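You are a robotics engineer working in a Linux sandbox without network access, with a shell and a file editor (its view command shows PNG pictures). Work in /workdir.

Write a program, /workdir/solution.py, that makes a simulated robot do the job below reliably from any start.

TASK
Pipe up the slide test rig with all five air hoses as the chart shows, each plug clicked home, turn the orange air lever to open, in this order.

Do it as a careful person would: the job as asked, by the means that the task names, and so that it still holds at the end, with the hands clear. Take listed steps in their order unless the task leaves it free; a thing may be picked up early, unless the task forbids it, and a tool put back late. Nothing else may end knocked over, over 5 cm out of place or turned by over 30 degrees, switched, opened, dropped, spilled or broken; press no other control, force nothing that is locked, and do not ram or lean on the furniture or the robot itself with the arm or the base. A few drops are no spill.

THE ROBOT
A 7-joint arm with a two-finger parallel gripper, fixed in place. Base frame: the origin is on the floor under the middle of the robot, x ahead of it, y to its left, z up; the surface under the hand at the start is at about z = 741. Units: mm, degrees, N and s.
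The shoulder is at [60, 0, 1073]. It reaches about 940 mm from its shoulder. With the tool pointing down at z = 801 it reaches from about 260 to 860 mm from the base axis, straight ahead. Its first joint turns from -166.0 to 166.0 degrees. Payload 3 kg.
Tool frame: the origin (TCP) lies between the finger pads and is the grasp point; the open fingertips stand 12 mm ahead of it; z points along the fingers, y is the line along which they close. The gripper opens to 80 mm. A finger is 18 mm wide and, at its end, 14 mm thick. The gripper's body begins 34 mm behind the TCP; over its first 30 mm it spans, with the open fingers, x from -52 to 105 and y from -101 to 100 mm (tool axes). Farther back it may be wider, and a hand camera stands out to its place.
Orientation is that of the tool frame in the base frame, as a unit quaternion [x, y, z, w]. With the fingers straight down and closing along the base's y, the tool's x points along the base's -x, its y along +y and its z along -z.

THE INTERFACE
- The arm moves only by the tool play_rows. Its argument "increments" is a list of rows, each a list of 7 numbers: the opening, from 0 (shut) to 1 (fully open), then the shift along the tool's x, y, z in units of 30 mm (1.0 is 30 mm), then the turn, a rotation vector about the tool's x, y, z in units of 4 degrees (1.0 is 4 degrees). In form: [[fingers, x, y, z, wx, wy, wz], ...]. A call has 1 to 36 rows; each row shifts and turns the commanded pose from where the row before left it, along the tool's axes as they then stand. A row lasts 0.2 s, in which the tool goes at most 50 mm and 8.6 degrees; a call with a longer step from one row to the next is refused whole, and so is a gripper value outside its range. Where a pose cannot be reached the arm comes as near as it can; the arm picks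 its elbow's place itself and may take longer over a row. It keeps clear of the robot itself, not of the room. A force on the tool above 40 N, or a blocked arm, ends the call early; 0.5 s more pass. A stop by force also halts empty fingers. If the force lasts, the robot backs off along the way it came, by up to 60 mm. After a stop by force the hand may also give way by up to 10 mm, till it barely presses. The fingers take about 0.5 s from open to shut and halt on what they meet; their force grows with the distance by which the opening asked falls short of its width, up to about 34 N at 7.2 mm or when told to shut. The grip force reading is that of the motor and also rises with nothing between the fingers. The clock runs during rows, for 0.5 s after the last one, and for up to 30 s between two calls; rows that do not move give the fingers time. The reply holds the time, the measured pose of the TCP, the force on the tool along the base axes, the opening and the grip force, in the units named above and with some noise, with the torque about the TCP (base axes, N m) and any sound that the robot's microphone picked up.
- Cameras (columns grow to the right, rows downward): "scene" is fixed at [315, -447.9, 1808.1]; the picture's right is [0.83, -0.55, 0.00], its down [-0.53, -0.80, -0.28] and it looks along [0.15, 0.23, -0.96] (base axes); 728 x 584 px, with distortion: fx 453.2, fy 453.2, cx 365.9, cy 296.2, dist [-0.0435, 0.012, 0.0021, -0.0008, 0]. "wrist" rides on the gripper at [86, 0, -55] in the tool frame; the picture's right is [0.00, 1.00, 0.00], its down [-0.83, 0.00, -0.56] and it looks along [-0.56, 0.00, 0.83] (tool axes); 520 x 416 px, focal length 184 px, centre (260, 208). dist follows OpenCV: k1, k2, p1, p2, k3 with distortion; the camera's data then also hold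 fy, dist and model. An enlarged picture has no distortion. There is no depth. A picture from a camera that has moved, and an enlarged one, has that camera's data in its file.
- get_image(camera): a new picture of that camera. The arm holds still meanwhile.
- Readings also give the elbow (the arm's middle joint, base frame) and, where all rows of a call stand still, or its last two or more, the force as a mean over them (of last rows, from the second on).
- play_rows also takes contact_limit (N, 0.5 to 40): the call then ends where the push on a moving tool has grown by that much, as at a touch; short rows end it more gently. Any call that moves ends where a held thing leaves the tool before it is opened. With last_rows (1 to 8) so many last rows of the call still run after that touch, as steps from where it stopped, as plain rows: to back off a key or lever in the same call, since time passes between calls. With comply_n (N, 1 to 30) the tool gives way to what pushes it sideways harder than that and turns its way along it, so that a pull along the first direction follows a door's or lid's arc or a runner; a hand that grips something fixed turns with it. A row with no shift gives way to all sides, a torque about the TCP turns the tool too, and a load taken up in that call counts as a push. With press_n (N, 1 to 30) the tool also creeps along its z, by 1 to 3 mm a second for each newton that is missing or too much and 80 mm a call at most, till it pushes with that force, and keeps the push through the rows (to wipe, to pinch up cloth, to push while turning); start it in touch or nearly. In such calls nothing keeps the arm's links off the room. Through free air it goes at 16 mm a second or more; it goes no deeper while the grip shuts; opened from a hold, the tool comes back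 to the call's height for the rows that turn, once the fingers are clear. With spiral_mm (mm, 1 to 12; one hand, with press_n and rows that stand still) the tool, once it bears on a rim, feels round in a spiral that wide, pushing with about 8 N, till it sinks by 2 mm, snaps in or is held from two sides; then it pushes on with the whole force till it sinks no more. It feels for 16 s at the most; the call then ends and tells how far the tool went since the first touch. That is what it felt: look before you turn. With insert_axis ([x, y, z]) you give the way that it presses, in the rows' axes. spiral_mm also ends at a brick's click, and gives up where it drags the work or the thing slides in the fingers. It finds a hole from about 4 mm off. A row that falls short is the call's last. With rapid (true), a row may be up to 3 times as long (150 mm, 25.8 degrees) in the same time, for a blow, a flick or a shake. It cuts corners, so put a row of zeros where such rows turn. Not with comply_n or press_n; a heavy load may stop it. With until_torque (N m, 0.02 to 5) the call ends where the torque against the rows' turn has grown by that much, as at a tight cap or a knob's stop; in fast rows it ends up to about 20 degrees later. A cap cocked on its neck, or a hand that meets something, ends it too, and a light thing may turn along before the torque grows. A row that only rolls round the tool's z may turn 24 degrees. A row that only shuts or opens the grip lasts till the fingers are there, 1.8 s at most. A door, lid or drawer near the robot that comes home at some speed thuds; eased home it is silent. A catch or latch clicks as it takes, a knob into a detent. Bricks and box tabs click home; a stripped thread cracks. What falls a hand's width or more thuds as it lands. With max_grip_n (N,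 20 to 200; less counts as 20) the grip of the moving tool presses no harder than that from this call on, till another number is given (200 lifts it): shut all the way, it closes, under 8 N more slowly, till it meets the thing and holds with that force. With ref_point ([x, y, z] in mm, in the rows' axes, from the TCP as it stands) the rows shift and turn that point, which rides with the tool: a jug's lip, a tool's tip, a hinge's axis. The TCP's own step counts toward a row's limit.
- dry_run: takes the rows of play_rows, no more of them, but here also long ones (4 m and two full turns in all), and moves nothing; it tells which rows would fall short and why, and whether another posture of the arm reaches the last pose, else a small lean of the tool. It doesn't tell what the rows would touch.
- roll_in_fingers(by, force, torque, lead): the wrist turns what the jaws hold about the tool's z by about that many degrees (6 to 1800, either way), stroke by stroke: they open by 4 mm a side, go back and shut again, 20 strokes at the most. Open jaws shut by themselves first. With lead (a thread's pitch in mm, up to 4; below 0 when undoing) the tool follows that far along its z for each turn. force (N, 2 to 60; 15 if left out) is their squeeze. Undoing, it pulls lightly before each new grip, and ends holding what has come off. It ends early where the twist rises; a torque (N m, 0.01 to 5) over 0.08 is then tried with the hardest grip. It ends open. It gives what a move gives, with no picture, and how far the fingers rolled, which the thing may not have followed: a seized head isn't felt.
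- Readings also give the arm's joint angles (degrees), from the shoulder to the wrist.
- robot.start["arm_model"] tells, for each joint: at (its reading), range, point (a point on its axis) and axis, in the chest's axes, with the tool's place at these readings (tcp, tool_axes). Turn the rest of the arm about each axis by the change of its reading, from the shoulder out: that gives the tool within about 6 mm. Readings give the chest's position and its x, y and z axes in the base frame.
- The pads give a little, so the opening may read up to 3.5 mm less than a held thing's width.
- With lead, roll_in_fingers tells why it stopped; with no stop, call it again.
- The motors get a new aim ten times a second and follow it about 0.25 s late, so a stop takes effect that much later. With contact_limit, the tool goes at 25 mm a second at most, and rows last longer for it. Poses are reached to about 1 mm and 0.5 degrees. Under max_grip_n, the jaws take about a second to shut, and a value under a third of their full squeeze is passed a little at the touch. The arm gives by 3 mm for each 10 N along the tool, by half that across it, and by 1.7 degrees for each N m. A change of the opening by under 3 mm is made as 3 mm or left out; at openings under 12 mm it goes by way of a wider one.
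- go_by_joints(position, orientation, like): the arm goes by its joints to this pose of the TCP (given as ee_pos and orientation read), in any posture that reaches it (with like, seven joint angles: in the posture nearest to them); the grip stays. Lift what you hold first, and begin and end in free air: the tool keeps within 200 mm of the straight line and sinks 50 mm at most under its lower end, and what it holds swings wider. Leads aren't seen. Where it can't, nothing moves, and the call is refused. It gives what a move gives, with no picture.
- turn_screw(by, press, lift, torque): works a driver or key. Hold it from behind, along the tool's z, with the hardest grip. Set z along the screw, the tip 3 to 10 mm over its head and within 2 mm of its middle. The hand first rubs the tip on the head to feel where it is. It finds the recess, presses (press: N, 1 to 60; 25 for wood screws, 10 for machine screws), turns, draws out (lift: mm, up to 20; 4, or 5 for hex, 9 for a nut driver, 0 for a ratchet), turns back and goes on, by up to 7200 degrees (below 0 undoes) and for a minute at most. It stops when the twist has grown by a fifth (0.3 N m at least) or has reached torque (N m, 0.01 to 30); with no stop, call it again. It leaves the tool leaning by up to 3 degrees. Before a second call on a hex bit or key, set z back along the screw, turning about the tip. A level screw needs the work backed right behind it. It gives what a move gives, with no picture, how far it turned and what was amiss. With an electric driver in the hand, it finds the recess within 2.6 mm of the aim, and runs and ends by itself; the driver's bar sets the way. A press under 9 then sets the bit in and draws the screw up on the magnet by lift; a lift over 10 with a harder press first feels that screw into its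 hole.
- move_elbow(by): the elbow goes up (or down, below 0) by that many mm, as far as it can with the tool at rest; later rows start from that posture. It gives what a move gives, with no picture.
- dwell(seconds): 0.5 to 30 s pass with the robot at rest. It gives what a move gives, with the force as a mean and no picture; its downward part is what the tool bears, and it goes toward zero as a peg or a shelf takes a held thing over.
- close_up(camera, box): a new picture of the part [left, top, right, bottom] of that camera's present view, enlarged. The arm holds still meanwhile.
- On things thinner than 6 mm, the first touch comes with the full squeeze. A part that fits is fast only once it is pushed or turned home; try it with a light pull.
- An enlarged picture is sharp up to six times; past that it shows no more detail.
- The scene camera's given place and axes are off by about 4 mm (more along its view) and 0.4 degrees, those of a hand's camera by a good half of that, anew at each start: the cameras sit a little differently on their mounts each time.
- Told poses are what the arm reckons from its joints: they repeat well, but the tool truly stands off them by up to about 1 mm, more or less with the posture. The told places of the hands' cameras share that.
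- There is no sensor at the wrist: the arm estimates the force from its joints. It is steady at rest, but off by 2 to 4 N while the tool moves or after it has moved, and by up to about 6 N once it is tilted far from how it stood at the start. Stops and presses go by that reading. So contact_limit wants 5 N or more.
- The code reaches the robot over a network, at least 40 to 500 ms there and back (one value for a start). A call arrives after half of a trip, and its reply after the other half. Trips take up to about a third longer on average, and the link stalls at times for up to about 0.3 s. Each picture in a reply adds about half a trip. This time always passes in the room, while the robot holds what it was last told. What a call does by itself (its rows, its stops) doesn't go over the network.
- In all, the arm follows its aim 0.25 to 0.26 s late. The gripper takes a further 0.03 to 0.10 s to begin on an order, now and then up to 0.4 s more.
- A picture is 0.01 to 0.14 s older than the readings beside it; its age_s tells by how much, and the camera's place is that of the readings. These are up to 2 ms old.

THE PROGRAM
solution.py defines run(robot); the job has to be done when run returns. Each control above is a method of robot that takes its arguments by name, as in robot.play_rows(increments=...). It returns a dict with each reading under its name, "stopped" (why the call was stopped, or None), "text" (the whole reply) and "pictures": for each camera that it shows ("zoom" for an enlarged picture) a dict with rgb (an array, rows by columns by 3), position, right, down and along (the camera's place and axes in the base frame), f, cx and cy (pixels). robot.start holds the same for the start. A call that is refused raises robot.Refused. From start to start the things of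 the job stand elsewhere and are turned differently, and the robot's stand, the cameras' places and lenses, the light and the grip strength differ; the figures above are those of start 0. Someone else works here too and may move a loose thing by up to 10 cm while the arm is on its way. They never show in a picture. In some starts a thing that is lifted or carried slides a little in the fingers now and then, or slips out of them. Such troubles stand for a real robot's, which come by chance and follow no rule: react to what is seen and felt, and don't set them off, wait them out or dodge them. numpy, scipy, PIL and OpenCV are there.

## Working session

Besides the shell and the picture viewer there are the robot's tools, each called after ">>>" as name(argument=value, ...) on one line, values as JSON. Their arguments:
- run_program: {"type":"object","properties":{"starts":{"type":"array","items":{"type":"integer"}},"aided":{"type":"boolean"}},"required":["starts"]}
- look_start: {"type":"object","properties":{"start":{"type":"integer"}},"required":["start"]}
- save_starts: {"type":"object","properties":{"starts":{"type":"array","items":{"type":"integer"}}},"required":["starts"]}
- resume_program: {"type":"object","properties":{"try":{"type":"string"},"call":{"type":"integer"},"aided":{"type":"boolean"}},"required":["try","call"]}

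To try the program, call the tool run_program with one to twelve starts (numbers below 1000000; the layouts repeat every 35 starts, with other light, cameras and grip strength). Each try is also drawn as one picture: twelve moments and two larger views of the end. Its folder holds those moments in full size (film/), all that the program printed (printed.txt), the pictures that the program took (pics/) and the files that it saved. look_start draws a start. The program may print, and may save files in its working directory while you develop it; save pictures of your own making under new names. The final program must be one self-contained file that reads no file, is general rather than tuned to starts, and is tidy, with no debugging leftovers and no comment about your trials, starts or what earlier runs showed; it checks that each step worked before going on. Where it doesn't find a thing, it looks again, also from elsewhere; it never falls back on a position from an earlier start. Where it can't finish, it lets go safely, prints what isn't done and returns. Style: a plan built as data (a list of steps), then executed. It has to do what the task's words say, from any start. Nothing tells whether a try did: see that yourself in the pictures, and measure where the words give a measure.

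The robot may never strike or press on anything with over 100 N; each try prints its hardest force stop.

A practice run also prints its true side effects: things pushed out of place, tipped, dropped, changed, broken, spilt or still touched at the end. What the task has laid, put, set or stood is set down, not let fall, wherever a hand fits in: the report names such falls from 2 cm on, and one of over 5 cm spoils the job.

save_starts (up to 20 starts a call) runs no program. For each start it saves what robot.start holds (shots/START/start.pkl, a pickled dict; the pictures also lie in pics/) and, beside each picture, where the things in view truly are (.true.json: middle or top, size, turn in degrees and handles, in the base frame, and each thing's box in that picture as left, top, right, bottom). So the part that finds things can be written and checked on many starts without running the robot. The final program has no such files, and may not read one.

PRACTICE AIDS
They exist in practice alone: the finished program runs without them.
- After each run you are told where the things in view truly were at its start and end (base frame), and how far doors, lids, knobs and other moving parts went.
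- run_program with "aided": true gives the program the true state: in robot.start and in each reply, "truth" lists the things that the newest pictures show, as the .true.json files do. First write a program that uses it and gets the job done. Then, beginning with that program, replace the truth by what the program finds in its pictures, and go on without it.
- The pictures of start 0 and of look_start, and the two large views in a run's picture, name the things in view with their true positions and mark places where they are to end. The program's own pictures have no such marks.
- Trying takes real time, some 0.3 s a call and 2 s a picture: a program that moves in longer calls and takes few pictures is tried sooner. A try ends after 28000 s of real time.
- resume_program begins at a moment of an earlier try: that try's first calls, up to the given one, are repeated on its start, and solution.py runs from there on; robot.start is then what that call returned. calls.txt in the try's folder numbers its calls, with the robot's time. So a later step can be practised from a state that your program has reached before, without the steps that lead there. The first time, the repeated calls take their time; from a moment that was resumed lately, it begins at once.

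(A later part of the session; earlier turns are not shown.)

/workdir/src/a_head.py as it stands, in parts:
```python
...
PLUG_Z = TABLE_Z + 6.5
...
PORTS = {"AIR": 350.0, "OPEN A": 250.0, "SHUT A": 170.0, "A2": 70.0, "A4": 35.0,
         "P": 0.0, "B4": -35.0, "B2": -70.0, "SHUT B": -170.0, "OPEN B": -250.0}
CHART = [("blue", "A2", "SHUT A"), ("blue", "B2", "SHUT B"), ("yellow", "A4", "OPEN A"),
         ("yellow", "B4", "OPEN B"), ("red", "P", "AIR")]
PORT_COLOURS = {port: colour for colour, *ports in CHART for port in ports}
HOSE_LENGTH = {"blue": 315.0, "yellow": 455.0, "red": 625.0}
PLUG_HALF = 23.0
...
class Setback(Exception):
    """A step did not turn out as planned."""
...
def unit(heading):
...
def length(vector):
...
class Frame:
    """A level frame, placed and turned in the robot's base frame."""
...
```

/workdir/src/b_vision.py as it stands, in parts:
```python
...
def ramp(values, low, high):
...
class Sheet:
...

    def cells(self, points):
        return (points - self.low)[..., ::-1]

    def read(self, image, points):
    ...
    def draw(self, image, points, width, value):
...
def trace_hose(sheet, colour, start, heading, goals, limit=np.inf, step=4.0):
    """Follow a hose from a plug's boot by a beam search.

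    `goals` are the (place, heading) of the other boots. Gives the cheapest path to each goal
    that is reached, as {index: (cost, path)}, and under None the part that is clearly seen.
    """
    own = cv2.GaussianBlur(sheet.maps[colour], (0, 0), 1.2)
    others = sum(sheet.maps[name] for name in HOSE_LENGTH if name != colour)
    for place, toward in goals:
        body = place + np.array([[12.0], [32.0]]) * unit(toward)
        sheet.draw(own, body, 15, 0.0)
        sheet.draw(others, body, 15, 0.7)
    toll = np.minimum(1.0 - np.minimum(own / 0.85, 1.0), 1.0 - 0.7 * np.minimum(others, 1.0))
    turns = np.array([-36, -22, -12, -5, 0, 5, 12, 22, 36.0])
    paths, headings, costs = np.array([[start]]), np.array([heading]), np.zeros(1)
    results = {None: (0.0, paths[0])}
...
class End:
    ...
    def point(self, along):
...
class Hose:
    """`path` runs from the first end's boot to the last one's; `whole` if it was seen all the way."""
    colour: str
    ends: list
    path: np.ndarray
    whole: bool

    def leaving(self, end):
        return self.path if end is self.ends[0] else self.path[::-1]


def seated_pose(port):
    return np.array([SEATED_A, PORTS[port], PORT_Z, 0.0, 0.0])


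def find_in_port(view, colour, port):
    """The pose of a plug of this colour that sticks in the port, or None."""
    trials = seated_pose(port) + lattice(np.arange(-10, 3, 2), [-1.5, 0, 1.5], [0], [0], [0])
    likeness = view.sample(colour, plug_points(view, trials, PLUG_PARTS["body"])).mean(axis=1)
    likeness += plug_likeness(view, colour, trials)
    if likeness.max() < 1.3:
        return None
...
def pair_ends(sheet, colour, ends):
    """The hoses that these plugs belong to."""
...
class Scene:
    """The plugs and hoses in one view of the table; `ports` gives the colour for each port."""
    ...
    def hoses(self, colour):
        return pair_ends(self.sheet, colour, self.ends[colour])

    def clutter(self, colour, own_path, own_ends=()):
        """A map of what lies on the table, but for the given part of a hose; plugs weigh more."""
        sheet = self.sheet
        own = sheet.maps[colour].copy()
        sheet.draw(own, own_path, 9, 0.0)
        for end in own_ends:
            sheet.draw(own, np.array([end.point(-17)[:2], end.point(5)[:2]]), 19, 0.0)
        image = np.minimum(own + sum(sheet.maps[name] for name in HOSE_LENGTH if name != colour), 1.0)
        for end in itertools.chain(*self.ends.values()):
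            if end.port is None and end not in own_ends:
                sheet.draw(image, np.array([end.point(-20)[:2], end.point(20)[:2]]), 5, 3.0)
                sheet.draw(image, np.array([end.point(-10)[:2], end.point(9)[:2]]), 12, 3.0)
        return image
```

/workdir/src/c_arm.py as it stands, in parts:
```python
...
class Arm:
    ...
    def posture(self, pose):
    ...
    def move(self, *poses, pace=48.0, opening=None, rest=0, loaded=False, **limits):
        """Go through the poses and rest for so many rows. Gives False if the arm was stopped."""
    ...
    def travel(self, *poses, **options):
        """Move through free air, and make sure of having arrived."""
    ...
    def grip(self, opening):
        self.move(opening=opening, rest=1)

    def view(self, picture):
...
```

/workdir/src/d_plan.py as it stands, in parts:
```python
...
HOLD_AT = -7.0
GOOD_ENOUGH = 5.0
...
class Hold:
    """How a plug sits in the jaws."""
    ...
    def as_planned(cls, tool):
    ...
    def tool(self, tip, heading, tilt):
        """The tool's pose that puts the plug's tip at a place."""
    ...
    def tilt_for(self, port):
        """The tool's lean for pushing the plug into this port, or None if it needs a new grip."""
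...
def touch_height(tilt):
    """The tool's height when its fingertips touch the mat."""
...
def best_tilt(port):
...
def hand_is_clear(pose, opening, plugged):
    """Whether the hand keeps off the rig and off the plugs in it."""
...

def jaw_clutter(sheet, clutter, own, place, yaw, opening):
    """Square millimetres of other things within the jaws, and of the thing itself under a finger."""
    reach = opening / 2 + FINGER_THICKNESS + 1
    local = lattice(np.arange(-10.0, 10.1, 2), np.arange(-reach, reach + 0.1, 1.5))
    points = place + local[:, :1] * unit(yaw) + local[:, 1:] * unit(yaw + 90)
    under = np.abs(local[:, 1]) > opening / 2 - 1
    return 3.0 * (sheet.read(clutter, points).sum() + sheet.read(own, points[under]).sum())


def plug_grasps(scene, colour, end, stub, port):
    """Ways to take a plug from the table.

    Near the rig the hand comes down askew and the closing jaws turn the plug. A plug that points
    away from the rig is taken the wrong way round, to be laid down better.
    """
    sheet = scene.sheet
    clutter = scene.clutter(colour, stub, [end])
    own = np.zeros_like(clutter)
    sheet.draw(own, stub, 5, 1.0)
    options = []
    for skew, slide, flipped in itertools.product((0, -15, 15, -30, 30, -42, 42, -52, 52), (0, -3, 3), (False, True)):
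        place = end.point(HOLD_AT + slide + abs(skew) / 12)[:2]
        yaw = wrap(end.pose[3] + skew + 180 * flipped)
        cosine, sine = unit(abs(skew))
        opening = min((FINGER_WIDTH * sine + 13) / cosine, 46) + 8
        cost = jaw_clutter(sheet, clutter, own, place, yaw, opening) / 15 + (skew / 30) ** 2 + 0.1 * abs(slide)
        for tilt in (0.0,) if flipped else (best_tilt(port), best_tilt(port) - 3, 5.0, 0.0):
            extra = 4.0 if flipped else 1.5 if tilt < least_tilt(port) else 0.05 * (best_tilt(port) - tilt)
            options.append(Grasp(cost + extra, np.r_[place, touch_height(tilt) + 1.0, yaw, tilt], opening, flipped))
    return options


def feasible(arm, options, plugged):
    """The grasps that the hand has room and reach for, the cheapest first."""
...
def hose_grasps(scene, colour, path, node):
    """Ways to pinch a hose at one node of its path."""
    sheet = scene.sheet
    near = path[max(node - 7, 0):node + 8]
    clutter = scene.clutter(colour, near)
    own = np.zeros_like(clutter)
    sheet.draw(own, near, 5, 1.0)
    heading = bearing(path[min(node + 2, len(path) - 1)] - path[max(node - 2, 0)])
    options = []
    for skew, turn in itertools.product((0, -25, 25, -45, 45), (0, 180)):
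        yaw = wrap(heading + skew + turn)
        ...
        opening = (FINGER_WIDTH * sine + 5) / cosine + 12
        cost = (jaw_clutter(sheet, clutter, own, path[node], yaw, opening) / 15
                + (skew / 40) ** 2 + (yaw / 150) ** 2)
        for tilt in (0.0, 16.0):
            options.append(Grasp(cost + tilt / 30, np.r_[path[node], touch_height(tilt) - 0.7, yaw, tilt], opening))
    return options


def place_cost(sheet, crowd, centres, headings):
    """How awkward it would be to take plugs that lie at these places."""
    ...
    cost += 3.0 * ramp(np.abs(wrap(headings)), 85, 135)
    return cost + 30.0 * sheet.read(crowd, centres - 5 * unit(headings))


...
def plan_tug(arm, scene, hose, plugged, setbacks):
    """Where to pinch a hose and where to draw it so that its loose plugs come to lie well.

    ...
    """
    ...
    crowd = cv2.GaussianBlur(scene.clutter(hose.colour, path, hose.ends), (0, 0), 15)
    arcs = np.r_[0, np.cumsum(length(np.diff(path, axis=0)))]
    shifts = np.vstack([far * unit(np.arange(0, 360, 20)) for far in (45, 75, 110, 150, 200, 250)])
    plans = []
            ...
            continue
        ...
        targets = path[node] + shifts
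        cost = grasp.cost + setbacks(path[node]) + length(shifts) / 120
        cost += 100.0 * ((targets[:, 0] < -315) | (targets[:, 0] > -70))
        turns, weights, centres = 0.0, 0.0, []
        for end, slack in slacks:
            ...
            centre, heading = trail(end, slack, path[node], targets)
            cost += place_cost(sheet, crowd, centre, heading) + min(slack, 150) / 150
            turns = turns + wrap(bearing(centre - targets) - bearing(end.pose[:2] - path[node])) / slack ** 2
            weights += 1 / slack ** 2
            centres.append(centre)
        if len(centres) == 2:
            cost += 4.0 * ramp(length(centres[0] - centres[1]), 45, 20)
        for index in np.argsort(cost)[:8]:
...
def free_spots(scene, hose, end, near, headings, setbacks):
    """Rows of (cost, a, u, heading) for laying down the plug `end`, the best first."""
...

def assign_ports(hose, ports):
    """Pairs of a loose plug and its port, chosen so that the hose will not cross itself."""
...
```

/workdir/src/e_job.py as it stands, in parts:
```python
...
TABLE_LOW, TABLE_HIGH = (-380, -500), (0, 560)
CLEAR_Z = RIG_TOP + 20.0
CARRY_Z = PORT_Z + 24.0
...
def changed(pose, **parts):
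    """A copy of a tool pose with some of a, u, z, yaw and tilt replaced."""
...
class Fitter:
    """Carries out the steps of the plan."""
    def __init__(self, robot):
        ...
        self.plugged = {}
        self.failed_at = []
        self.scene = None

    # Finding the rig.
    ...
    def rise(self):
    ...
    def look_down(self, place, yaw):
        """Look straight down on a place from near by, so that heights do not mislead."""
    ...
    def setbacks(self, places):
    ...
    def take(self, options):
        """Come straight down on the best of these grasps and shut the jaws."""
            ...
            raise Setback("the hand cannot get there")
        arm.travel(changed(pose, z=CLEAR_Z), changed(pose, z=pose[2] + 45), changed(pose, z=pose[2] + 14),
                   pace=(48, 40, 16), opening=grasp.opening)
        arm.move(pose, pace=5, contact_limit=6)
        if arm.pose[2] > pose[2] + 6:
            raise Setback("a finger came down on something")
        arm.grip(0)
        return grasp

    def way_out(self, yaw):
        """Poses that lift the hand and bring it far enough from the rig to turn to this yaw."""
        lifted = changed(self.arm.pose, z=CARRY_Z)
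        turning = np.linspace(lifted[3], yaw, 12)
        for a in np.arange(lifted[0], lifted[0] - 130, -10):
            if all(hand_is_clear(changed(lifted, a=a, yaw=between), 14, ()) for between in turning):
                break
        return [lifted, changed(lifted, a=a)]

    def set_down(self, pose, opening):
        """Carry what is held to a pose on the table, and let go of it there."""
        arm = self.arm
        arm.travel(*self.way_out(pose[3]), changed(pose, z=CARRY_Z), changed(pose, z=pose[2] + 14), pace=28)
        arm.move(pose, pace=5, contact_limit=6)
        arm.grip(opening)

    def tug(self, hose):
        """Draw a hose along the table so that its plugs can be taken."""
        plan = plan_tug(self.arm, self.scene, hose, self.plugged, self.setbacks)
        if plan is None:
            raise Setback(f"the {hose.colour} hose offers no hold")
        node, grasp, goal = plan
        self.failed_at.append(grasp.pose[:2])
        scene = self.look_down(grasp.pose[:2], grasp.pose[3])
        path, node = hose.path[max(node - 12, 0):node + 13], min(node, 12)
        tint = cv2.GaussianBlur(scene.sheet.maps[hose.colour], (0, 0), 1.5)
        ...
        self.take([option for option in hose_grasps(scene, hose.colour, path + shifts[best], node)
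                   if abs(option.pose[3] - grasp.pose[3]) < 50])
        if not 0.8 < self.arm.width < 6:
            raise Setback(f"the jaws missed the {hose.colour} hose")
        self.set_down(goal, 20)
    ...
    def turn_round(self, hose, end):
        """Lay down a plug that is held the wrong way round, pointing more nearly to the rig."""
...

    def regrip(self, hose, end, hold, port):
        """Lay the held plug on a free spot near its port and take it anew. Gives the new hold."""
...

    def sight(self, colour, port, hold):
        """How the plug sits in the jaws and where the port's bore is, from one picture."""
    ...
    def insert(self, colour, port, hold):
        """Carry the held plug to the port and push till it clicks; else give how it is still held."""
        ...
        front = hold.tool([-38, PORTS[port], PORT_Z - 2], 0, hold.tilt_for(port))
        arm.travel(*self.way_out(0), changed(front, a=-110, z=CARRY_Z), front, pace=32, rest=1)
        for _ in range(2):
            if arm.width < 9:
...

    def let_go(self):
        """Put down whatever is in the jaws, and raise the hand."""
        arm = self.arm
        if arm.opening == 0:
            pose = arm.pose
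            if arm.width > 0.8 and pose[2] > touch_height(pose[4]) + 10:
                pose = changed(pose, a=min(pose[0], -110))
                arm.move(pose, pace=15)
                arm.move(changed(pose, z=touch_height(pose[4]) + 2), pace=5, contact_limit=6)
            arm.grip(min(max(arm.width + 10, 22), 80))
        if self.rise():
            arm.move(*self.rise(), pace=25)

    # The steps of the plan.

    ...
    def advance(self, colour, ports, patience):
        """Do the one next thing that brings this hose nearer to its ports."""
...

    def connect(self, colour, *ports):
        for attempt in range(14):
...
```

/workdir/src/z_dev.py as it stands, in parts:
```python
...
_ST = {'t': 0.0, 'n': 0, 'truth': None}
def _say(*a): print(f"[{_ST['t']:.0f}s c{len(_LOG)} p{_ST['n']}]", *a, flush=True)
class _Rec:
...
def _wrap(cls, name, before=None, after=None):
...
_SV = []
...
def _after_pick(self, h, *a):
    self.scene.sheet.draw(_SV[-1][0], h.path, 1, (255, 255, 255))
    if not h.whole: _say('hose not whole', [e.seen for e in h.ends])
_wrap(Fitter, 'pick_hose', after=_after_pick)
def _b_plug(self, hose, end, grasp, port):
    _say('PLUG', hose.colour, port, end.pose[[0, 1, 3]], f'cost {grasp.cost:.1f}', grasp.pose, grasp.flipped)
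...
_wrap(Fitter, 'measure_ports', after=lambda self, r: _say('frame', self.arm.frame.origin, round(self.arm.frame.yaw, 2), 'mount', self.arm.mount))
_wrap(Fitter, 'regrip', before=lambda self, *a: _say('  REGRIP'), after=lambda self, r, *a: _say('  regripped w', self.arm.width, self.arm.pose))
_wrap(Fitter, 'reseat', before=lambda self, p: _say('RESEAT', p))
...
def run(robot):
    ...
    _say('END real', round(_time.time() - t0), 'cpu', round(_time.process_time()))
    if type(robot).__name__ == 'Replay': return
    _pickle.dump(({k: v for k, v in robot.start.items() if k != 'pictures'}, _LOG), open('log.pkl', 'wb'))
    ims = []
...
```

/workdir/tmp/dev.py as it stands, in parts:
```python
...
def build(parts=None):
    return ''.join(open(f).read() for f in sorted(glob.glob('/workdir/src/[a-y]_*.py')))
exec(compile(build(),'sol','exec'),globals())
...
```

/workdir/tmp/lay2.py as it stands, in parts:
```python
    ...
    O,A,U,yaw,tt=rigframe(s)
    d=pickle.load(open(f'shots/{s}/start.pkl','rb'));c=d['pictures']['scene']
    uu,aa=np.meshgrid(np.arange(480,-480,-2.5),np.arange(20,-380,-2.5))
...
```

View /workdir/tmp/m.png

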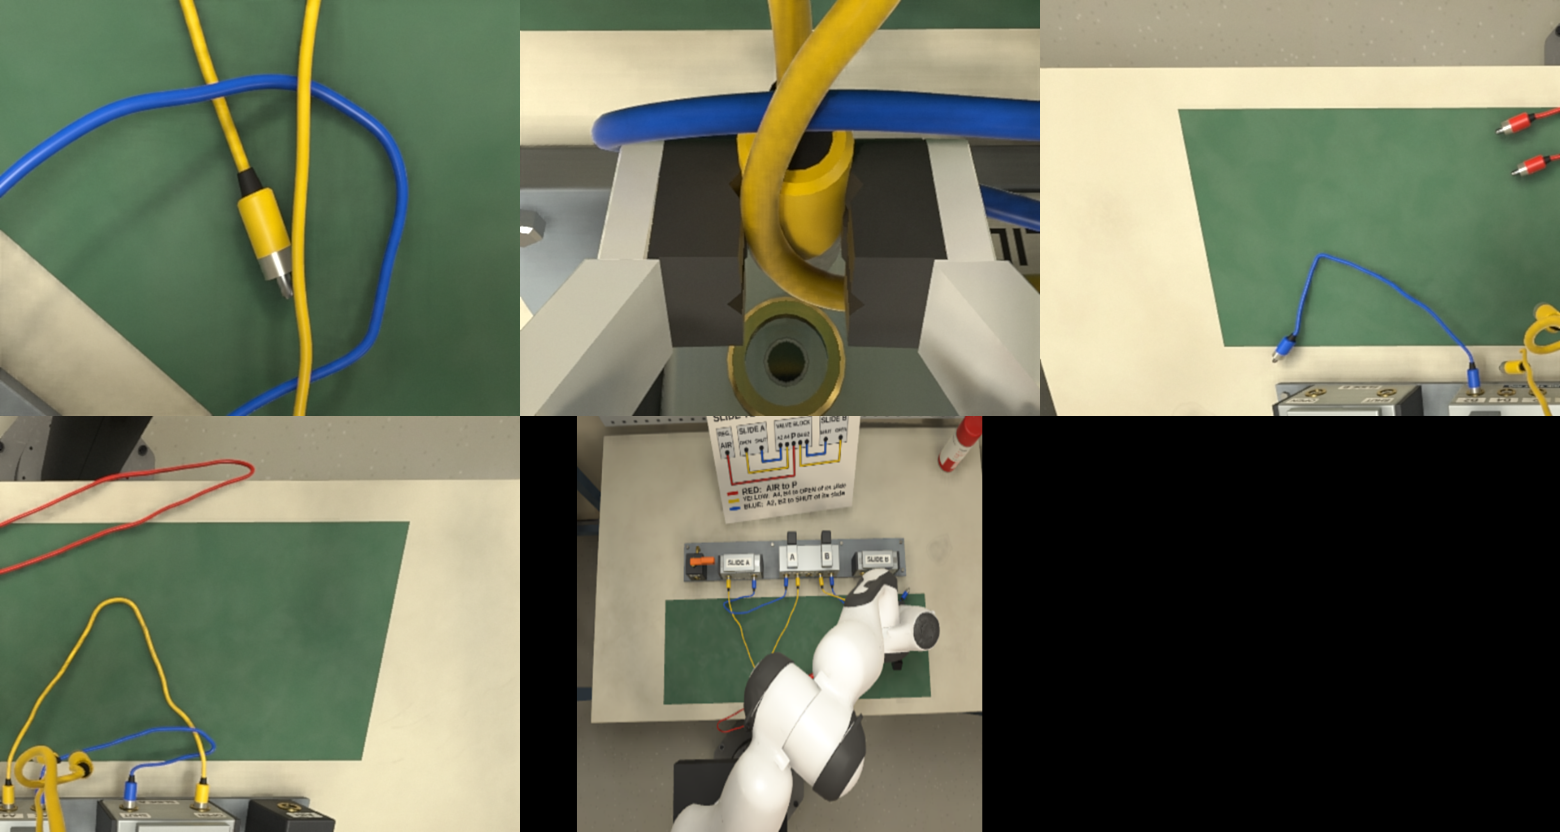

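```bash
cd /workdir; cp -r src tmp/src_v2; python3 - <<'E'
import re
def sub(f,a,b,n=1):
    s=open(f).read(); assert s.count(a)>=1,(f,a); open(f,'w').write(s.replace(a,b) if n==0 else s.replace(a,b,n))
def between(f,a,b,new):
    s=open(f).read(); i=s.index(a); j=s.index(b,i); open(f,'w').write(s[:i]+new+s[j:])
sub('src/a_head.py','''CHART = [("blue", "A2", "SHUT A"), ("blue", "B2", "SHUT B"), ("yellow", "A4", "OPEN A"),
         ("yellow", "B4", "OPEN B"), ("red", "P", "AIR")]''','''CHART = [("yellow", "B4", "OPEN B"), ("yellow", "A4", "OPEN A"), ("blue", "B2", "SHUT B"),
         ("blue", "A2", "SHUT A"), ("red", "P", "AIR")]''')
V='src/b_vision.py'
sub(V,'''    """`path` runs from the first end's boot to the last one's; `whole` if it was seen all the way."""
    colour: str
    ends: list
    path: np.ndarray
    whole: bool

    def leaving(self, end):
        return self.path if end is self.ends[0] else self.path[::-1]
''','''    """`path` runs from the first end's boot to the last one's; `whole` if it was seen all the way.

    `covered` marks the nodes of the path that another strand lies across.
    """
    colour: str
    ends: list
    path: np.ndarray
    whole: bool
    covered: np.ndarray = None

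    @property
    def arcs(self):
        return np.r_[0, np.cumsum(length(np.diff(self.path, axis=0)))]

    def node(self, end):
        return 0 if end is self.ends[0] else len(self.path) - 1

    def leaving(self, end):
        return self.path if end is self.ends[0] else self.path[::-1]
''')
sub(V,'''        return pair_ends(self.sheet, colour, self.ends[colour])
''','''        hoses = pair_ends(self.sheet, colour, self.ends[colour])
        for hose in hoses:
            hose.covered = self.sheet.read(self.sheet.other_than(colour), hose.path) > 0.5
            for other in hoses:
                touching = length(hose.path[:, None] - other.path) < 5
                if other is hose:
                    touching &= np.abs(hose.arcs[:, None] - hose.arcs) > 40
                hose.covered |= touching.any(axis=1)
        return hoses
''')
sub(V,'''    def cells(self, points):''','''    def other_than(self, colour):
        return sum(self.maps[name] for name in HOSE_LENGTH if name != colour)

    def cells(self, points):''')
sub(V,'others = sum(sheet.maps[name] for name in HOSE_LENGTH if name != colour)','others = sheet.other_than(colour)')
sub(V,'own + sum(sheet.maps[name] for name in HOSE_LENGTH if name != colour)','own + sheet.other_than(colour)')

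P='src/d_plan.py'
sub(P,'''def jaw_clutter(sheet, clutter, own, place, yaw, opening):
    """Square millimetres of other things within the jaws, and of the thing itself under a finger."""''','''def jaw_clutter(sheet, clutter, own, place, yaw, opening):
    """The cost of other things lying within the jaws, and of the thing itself lying under a finger."""''')
sub(P,'''    return 3.0 * (sheet.read(clutter, points).sum() + sheet.read(own, points[under]).sum())
''','''    return 0.4 * (sheet.read(clutter, points).sum() + sheet.read(own, points[under]).sum())


def snag_cost(hose, node, targets):
    """The cost of carrying a node of a hose to each target, back over a strand that covers the hose near by."""
    crossings = hose.path[hose.covered] - hose.path[node]
    nearness = ramp(np.abs(hose.arcs[hose.covered] - hose.arcs[node]), 130, 70)
    beyond = (targets - hose.path[node]) @ crossings.T >= (crossings ** 2).sum(axis=1)
    return 7.0 * (beyond * nearness).max(axis=-1, initial=0.0)
''')
sub(P,'place, yaw, opening) / 15 + (skew','place, yaw, opening) + (skew')
sub(P,'''        cost = (jaw_clutter(sheet, clutter, own, path[node], yaw, opening) / 15
                + (skew / 40) ** 2 + (yaw / 150) ** 2)''','''        cost = jaw_clutter(sheet, clutter, own, path[node], yaw, opening) + (skew / 40) ** 2 + (yaw / 150) ** 2''')
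sub(P,'touch_height(tilt) + 1.0, yaw, tilt], opening, flipped','touch_height(tilt) + 1.3, yaw, tilt], opening, flipped')
sub(P,'touch_height(tilt) - 0.7','touch_height(tilt) - 0.3')
sub(P,'''    return cost + 30.0 * sheet.read(crowd, centres - 5 * unit(headings))
''','''    return cost + sum(weight * sheet.read(crowd, centres - behind * unit(headings))
                      for behind, weight in ((5, 36.0), (40, 10.0), (70, 6.0)))
''')
sub(P,'''    arcs = np.r_[0, np.cumsum(length(np.diff(path, axis=0)))]
    shifts''','''    arcs = hose.arcs
    shifts''')
sub(P,'cost = grasp.cost + setbacks(path[node]) + length(shifts) / 120','cost = grasp.cost + setbacks(path[node]) + length(shifts) / 120 + snag_cost(hose, node, targets)')
sub(P,'''            cost += place_cost(sheet, crowd, centre, heading) + min(slack, 150) / 150
''','''            unmoved = ramp(length(centre - end.pose[:2]), 35, 15)
            cost += np.maximum(place_cost(sheet, crowd, centre, heading), 6.0 * unmoved) + min(slack, 150) / 150
''')

J='src/e_job.py'
sub(J,'''        self.failed_at = []
''','''        self.failed_at = []
        self.way_back = []
''')
between(J,'''        arm.travel(changed(pose, z=CLEAR_Z), changed(pose, z=pose[2] + 45)''','''    def tug(self, hose):''','''        arm.travel(changed(pose, z=CLEAR_Z), changed(pose, z=pose[2] + 45), changed(pose, z=pose[2] + 14),
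                   pace=(48, 40, 16), opening=grasp.opening)
        self.lower(pose)
        if arm.pose[2] > pose[2] + 6:
            raise Setback("a finger came down on something")
        if not arm.grip(0):
            arm.move(changed(arm.pose, z=arm.pose[2] + 0.7))
            arm.grip(0)
        self.way_back = []
        return grasp

    def lower(self, pose):
        """Come down the last few millimetres to a pose, stopping at a touch."""
        self.arm.move(changed(pose, z=pose[2] + 4), pose, pace=(5, 1.1), contact_limit=6)

    def carry(self, *poses, **options):
        """Lift what is held, bring it far enough from the rig to turn it, and go through the poses."""
        start = self.arm.pose
        lifted = changed(start, z=CARRY_Z)
        turning = np.linspace(start[3], poses[0][3], 12)
        for a in np.arange(start[0], start[0] - 130, -10):
            if all(hand_is_clear(changed(lifted, a=a, yaw=yaw), 14, ()) for yaw in turning):
                break
        self.way_back = self.way_back or [changed(lifted, a=a), lifted, changed(start, z=start[2] + 14)]
        self.arm.travel(lifted, changed(lifted, a=a), *poses, pace=30, **options)

    def set_down(self, pose, opening):
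        """Carry what is held to a pose on the table, and let go of it there."""
        self.carry(changed(pose, z=CARRY_Z), changed(pose, z=pose[2] + 14))
        self.lower(pose)
        self.arm.grip(opening)

''')
sub(J,'''                   if abs(option.pose[3] - grasp.pose[3]) < 50])
        if not 0.8 < self.arm.width < 6:
            raise Setback(f"the jaws missed the {hose.colour} hose")''','''                   if abs(option.pose[3] - grasp.pose[3]) < 50 and option.cost < grasp.cost + 3])
        if not 0.8 < self.arm.width < 3.8:
            raise Setback(f"the jaws are not cleanly on the {hose.colour} hose")''')
between(J,'''    def regrip(self''','''    def sight(self''','''    def lay_ready(self, hose, end, hold, port):
        """Lay the held plug on a free spot near its port, to be taken anew."""
        old_tilt, tilt = np.clip(-hold.turn[1], 0, 20), best_tilt(port)
        for _, a, u, heading in free_spots(self.scene, hose, end, np.array([-100, PORTS[port]]),
                                           np.arange(-45, 46, 15), self.setbacks):
            laid = hold.tool(np.r_[[a, u] + PLUG_HALF * unit(heading), PLUG_Z + 0.5], heading, old_tilt)
            laid[2] = max(laid[2], touch_height(old_tilt) + 1.0)
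            anew = np.r_[[a, u] + HOLD_AT * unit(heading), touch_height(tilt), heading, tilt]
            if all(hand_is_clear(pose, 22, self.plugged) and self.arm.posture(pose) is not None
                   for pose in (laid, anew)):
                return self.set_down(laid, 22)
        raise Setback(f"there is no room to lay the {hose.colour} plug down")

    def plug_in(self, hose, end, grasp, port, limit):
        """Take one plug, by a grasp that costs less than `limit`, and push it home in its port."""
        arm, colour = self.arm, hose.colour
        self.failed_at.append(end.pose[:2])
        scene = self.look_down(end.pose[:2], grasp.pose[3])
        near = [other for other in scene.ends[colour]
                if length(other.pose[:2] - end.pose[:2]) < (12 if end.seen else 45)
                and (end.seen or length(other.pose[:2] - hose.ends[0].pose[:2]) > 12)]
        if not near:
            raise Setback(f"the {colour} plug is not where it was expected")
        plug = min(near, key=lambda other: length(other.pose[:2] - end.pose[:2]))
        stub = trace_hose(scene.sheet, colour, plug.point(-PLUG_HALF - 1)[:2], plug.pose[3] + 180, [], 40)[None][1]
        grasp = self.take([option for option in plug_grasps(scene, colour, plug, stub, port) if option.cost < limit])
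        if not 9.5 < arm.width < 13:
            raise Setback(f"the jaws are not cleanly on the {colour} plug")
        if grasp.flipped:
            return self.turn_round(hose, end)
        hold = Hold.as_planned(arm.pose)
        if hold.tilt_for(port) is not None:
            hold = self.insert(colour, port, hold)
        if hold is not None:
            self.lay_ready(hose, end, hold, port)
        self.failed_at.pop()

''')
sub(J,'''        arm.travel(*self.way_out(0), changed(front, a=-110, z=CARRY_Z), front, pace=32, rest=1)
''','''        self.carry(changed(front, a=-110, z=CARRY_Z), front, rest=1)
''')
between(J,'''    def let_go(self):''','''    # The steps of the plan.''','''    def let_go(self):
        """Take back whatever is in the jaws the way it came, put it down, and raise the hand."""
        arm = self.arm
        if arm.opening == 0:
            if arm.width > 0.8 and self.way_back:
                pose, above = arm.pose, self.way_back[-1]
                arm.move(changed(pose, a=min(pose[0], -110), z=CARRY_Z), *self.way_back, pace=20)
                self.lower(changed(above, z=above[2] - 13))
            arm.grip(min(max(arm.width + 10, 22), 80))
        if self.rise():
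            arm.move(*self.rise(), pace=25)

''')
between(J,'''        options = []
        for end, port in assign_ports''','''    def connect(self''','''        options = []
        for end, port in assign_ports(hose, ports):
            grasps = plug_grasps(self.scene, colour, end, hose.leaving(end)[:10], port)
            for grasp in itertools.islice(feasible(self.arm, grasps, self.plugged), 1):
                cost = grasp.cost if end.seen else GOOD_ENOUGH - 1
                cost += self.setbacks(end.pose[:2]) + snag_cost(hose, hose.node(end), np.array([-110, PORTS[port]]))
                if cost < GOOD_ENOUGH + patience:
                    options.append((cost + 2.5 * crosses_itself(hose, end, port), end, grasp, port))
        if not options:
            return self.tug(hose)
        _, end, grasp, port = min(options, key=lambda option: option[0])
        return self.plug_in(hose, end, grasp, port, GOOD_ENOUGH + patience + 0.5)

''')
sub(P,'''def assign_ports(''','''def crosses_itself(hose, end, port):
    """Whether carrying this plug to the port first would lay the hose across its other half."""
    other, = (other for other in hose.ends if other is not end)
    if other.port:
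        return False
    start, way = end.pose[:2], np.array([-110, PORTS[port]]) - end.pose[:2]
    sweep = start + np.linspace(0, 1, 30)[:, None] * way
    return length(sweep[:, None] - np.vstack([hose.leaving(other)[:25], other.point(15)[:2]])).min() < 20


def assign_ports(''')
sub('src/c_arm.py','''        self.move(opening=opening, rest=1)''','''        return self.move(opening=opening, rest=1)''')

Z='src/z_dev.py'
sub(Z,'''def _say(*a): print(f"[{_ST['t']:.0f}s c{len(_LOG)} p{_ST['n']}]", *a, flush=True)''','''_TXT = []
_print = print
def _say(*a):
    _TXT.append(' '.join(map(str, (f"[{_ST['t']:.0f}s c{len(_LOG)}]", *a))))
    if _ST.get('echo'): _print(_TXT[-1])
def print(*a): _say('!!', *a)''')
sub(Z,"def _b_plug(self, hose, end, grasp, port):","def _b_plug(self, hose, end, grasp, port, *a):")
sub(Z,"""_wrap(Fitter, 'regrip', before=lambda self, *a: _say('  REGRIP'), after=lambda self, r, *a: _say('  regripped w', self.arm.width, self.arm.pose))""","""_wrap(Fitter, 'lay_ready', before=lambda self, *a: _say('  LAY READY'))""")
sub(Z,"""    if not h.whole:""","""    for p in h.path[h.covered]: self.scene.sheet.draw(_SV[-1][0], p + 5 * unit(np.arange(0, 361, 45)), 1, (255, 0, 255))
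    if not h.whole:""")
sub(Z,"""    if type(robot).__name__ == 'Replay': return
""","""    _print(_TXT[-2][:150], '| surveys', len(_SV), 'tugs', sum('TUG' in l for l in _TXT), 'setbacks', sum('!!' in l for l in _TXT) - 1, 'pops', sum('pop' in l for l in _TXT), 'lay', sum('LAY' in l for l in _TXT))
    if type(robot).__name__ == 'Replay': return
    open('log.txt', 'w').write('\\n'.join(_TXT) + '\\n')
""")
E
tmp/mk.sh; grep -n "way_out\|regrip" src/*.py; sed -n 1,40p tmp/t6.py
```

```text
1424 solution.py
exec(open('/workdir/tmp/dev.py').read())
import re
d=pickle.load(open('shots/6/start.pkl','rb')); J=Joints(d); F=Frame(608.6,-211.2,-0.08)
def follow(q,poses,W):
    for p0,p1 in zip(poses,poses[1:]):
        for t in np.linspace(0,1,13)[1:]:
            p=p0+(p1-p0)*t; place=F.to_base(p[:3]); axes=F.axes@tool_axes(*p[3:])
            for _ in range(3):
                now,turned,Jc=J.forward(q); e=np.r_[place-now,200*Rotation.from_matrix(axes@turned.T).as_rotvec()]
                Jc=Jc*W; q=q+W*np.degrees(Jc.T@np.linalg.solve(Jc@Jc.T+25*np.eye(6),e))
    return q
S=np.array([-91,30,1107,0,-22.]); q0=J.solve(F.to_base(S[:3]),F.axes@tool_axes(0,-22),0); print(q0)
for l in open('runs/013_start6/printed.txt'):
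    if 'took' in l:
        a=re.findall(r'\[([-\d\. ]+)\]',l); p=np.array(a[0].split(),float); j=np.array(a[1].split(),float)
        if p[4]==0 and abs(j[2])<9: continue
        look=np.r_[p[:2]+72*unit(p[3]),886,p[3],-10]; up=p.copy(); up[2]=869
        print(p,j,follow(q0,[S,look,up,p],np.ones(7)).round(),follow(q0,[S,look,up,p],np.array([1,1,1,1,1,1,2.])).round())
```

```bash
cd /workdir; cat > tmp/rl.py <<'E'
exec(open('/workdir/tmp/dev.py').read())
import re,os
def load(run):
    start,log=pickle.load(open(f'/workdir/runs/{run}/log.pkl','rb'))
    files=[f for f in sorted(glob.glob(f'/workdir/runs/{run}/pics/*.png'),key=lambda f:int(os.path.basename(f).split('_')[0])) if not os.path.basename(f).startswith('000')]
    k=0
    for name,kw,rep in log:
        for cam,p in rep['pictures'].items():
            p['file']=files[k]; k+=1
    assert k==len(files),(k,len(files))
    start['pictures']={c:{**json.load(open(f'/workdir/runs/{run}/pics/000_{c}.json')),'rgb':cv2.imread(f'/workdir/runs/{run}/pics/000_{c}.png')[:,:,::-1].copy()} for c in ('scene','wrist')}
    return start,log
def pic(rep):
    p=list(rep['pictures'].values())[0]
    return {**p,'rgb':cv2.imread(p['file'])[:,:,::-1].copy()}
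def text(run):
    f=f'/workdir/runs/{run}/log.txt'
    return open(f if os.path.exists(f) else f.replace('log.txt','printed.txt')).read()
class Dummy:
    class Refused(Exception): pass
    def __init__(s,start): s.start=start
def fitter(run):
    start,log=load(run); T=text(run)
    m=re.search(r'frame \[(.*?)\] (\S+) mount \[(.*?)\]',T); o=np.array(m[1].split(),float)
    f=Fitter(Dummy(start)); f.arm.frame=Frame(o[0],o[1],float(m[2]),o[2]); f.arm.mount=np.array(m[3].split(),float)
    calls={int(n):int(c) for c,n in re.findall(r'c(\d+)[^\]]*\] survey (\d+)',T)}
    def at(n):
        c=calls[n]; l,r=pic(log[c-2][2]),pic(log[c-1][2])
        f.scene=Scene(f.arm.view({**l,'rgb':np.hstack([l['rgb'],r['rgb']])}),TABLE_LOW,TABLE_HIGH,PORT_COLOURS)
        f.plugged={e.port:e for es in f.scene.ends.values() for e in es if e.port}
    return f,at,log
E
cat > tmp/adv.py <<'E'
exec(open('/workdir/tmp/rl.py').read())
def show(run,n,colour,*ports):
    f,at,log=fitter(run); at(n)
    f.plug_in=lambda h,e,g,p,*a: print(run,n,'PLUG',p,e.pose[[0,1,3]],round(g.cost,1),g.pose,g.flipped)
    def tug(h):
        p=plan_tug(f.arm,f.scene,h,f.plugged,f.setbacks); print(run,n,'TUG',p and (p[0],len(h.path),p[1].pose,p[2]))
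    f.tug=tug; t=time.time(); f.advance(colour,ports,0)
if __name__=='__main__':
    for r in ('015_start6','015_start3','015_start11','015_start28'):
        show(r,0,'yellow','B4','OPEN B'); show(r,0,'yellow','A4','OPEN A')
    show('015_start6',5,'yellow','A4','OPEN A'); show('015_start6',7,'yellow','B4','OPEN B'); show('015_start6',9,'yellow','B4','OPEN B'); show('015_start11',10,'yellow','B4','OPEN B');show('015_start11',16,'red','P','AIR')
E
time python3 tmp/adv.py
```

```text
015_start6 0 PLUG OPEN B [-108.5  -35.1   86.1] 0.0 [-109.   -42.1  757.1   86.1   12. ] False
015_start6 0 PLUG A4 [-167.5   98.5  -58.9] 0.0 [-171.1  104.5  757.1  -58.9   12. ] False
015_start3 0 PLUG OPEN B [-132.6  -13.6   77.3] 0.0 [-134.1  -20.4  757.1   77.3   12. ] False
015_start3 0 PLUG OPEN A [-121.7  153.4  -66.4] 0.0 [-124.5  159.8  757.1  -66.4   12. ] False
015_start11 0 TUG (66, 116, array([-172.6, -161. ,  753.9,  -34.1,    0. ]), array([-297.6, -377.5,  760.2,  -39.4,    0. ]))
015_start11 0 PLUG OPEN A [-175.3  189.3  -92.5] 0.0 [-175.   196.3  757.1  -92.5   12. ] False
015_start28 0 PLUG OPEN B [-139.7   21.4   67.5] 0.0 [-142.4   14.9  757.1   67.5   12. ] False
015_start28 0 PLUG A4 [-158.9  108.   -91.2] 0.0 [-158.7  115.   757.1  -91.2   12. ] False
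015_start6 5 PLUG A4 [-170.7  110.6  -59.8] 13.4 [-173.6  115.6  756.8  -74.8    9. ] False
015_start6 7 PLUG B4 [-152.   -33.1   85.9] 0.0 [-152.5  -40.1  757.1   85.9   12. ] False
015_start6 9 TUG (105, 116, array([-140.6, -161.8,  753.9,   61.2,    0. ]), array([-244. , -199.5,  760.2,   24. ,    0. ]))
015_start11 10 TUG (81, 114, array([-120.7,  -74.7,  753.9,   62.1,    0. ]), array([-75.7, -74.7, 760.2,  10.7,   0. ]))
015_start11 16 PLUG AIR [-253.2  -45.3 -107.4] 1.5 [-251.1  -38.6  756.2 -107.4    5. ] False
real	0m37.113s
user	0m27.537s
sys	0m0.767s
```

```bash
cd /workdir; python3 - <<'E'
def sub(f,a,b):
    s=open(f).read(); assert s.count(a)==1,(f,a); open(f,'w').write(s.replace(a,b))
P='src/d_plan.py'
sub(P,'turns, weights, centres = 0.0, 0.0, []','turns, weights, centres, idle = 0.0, 0.0, [], 1.0')
sub(P,'''            turns = turns +''','''            idle = idle * unmoved
            turns = turns +''')
sub(P,'''        if len(centres) == 2:
''','''        cost += 20.0 * idle
        if len(centres) == 2:
''')
E
cat > tmp/sed.py <<'E'
def sub(f,a,b):
    f='/workdir/src/'+f; s=open(f).read(); assert s.count(a)==1,(f,a,s.count(a)); open(f,'w').write(s.replace(a,b))
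def between(f,a,b,new):
    f='/workdir/src/'+f; s=open(f).read(); i=s.index(a); j=s.index(b,i) if b else len(s); open(f,'w').write(s[:i]+new+s[j:])
H,V,A,P,J,Z='a_head.py','b_vision.py','c_arm.py','d_plan.py','e_job.py','z_dev.py'
E
tmp/mk.sh
```

```text
1426 solution.py
```

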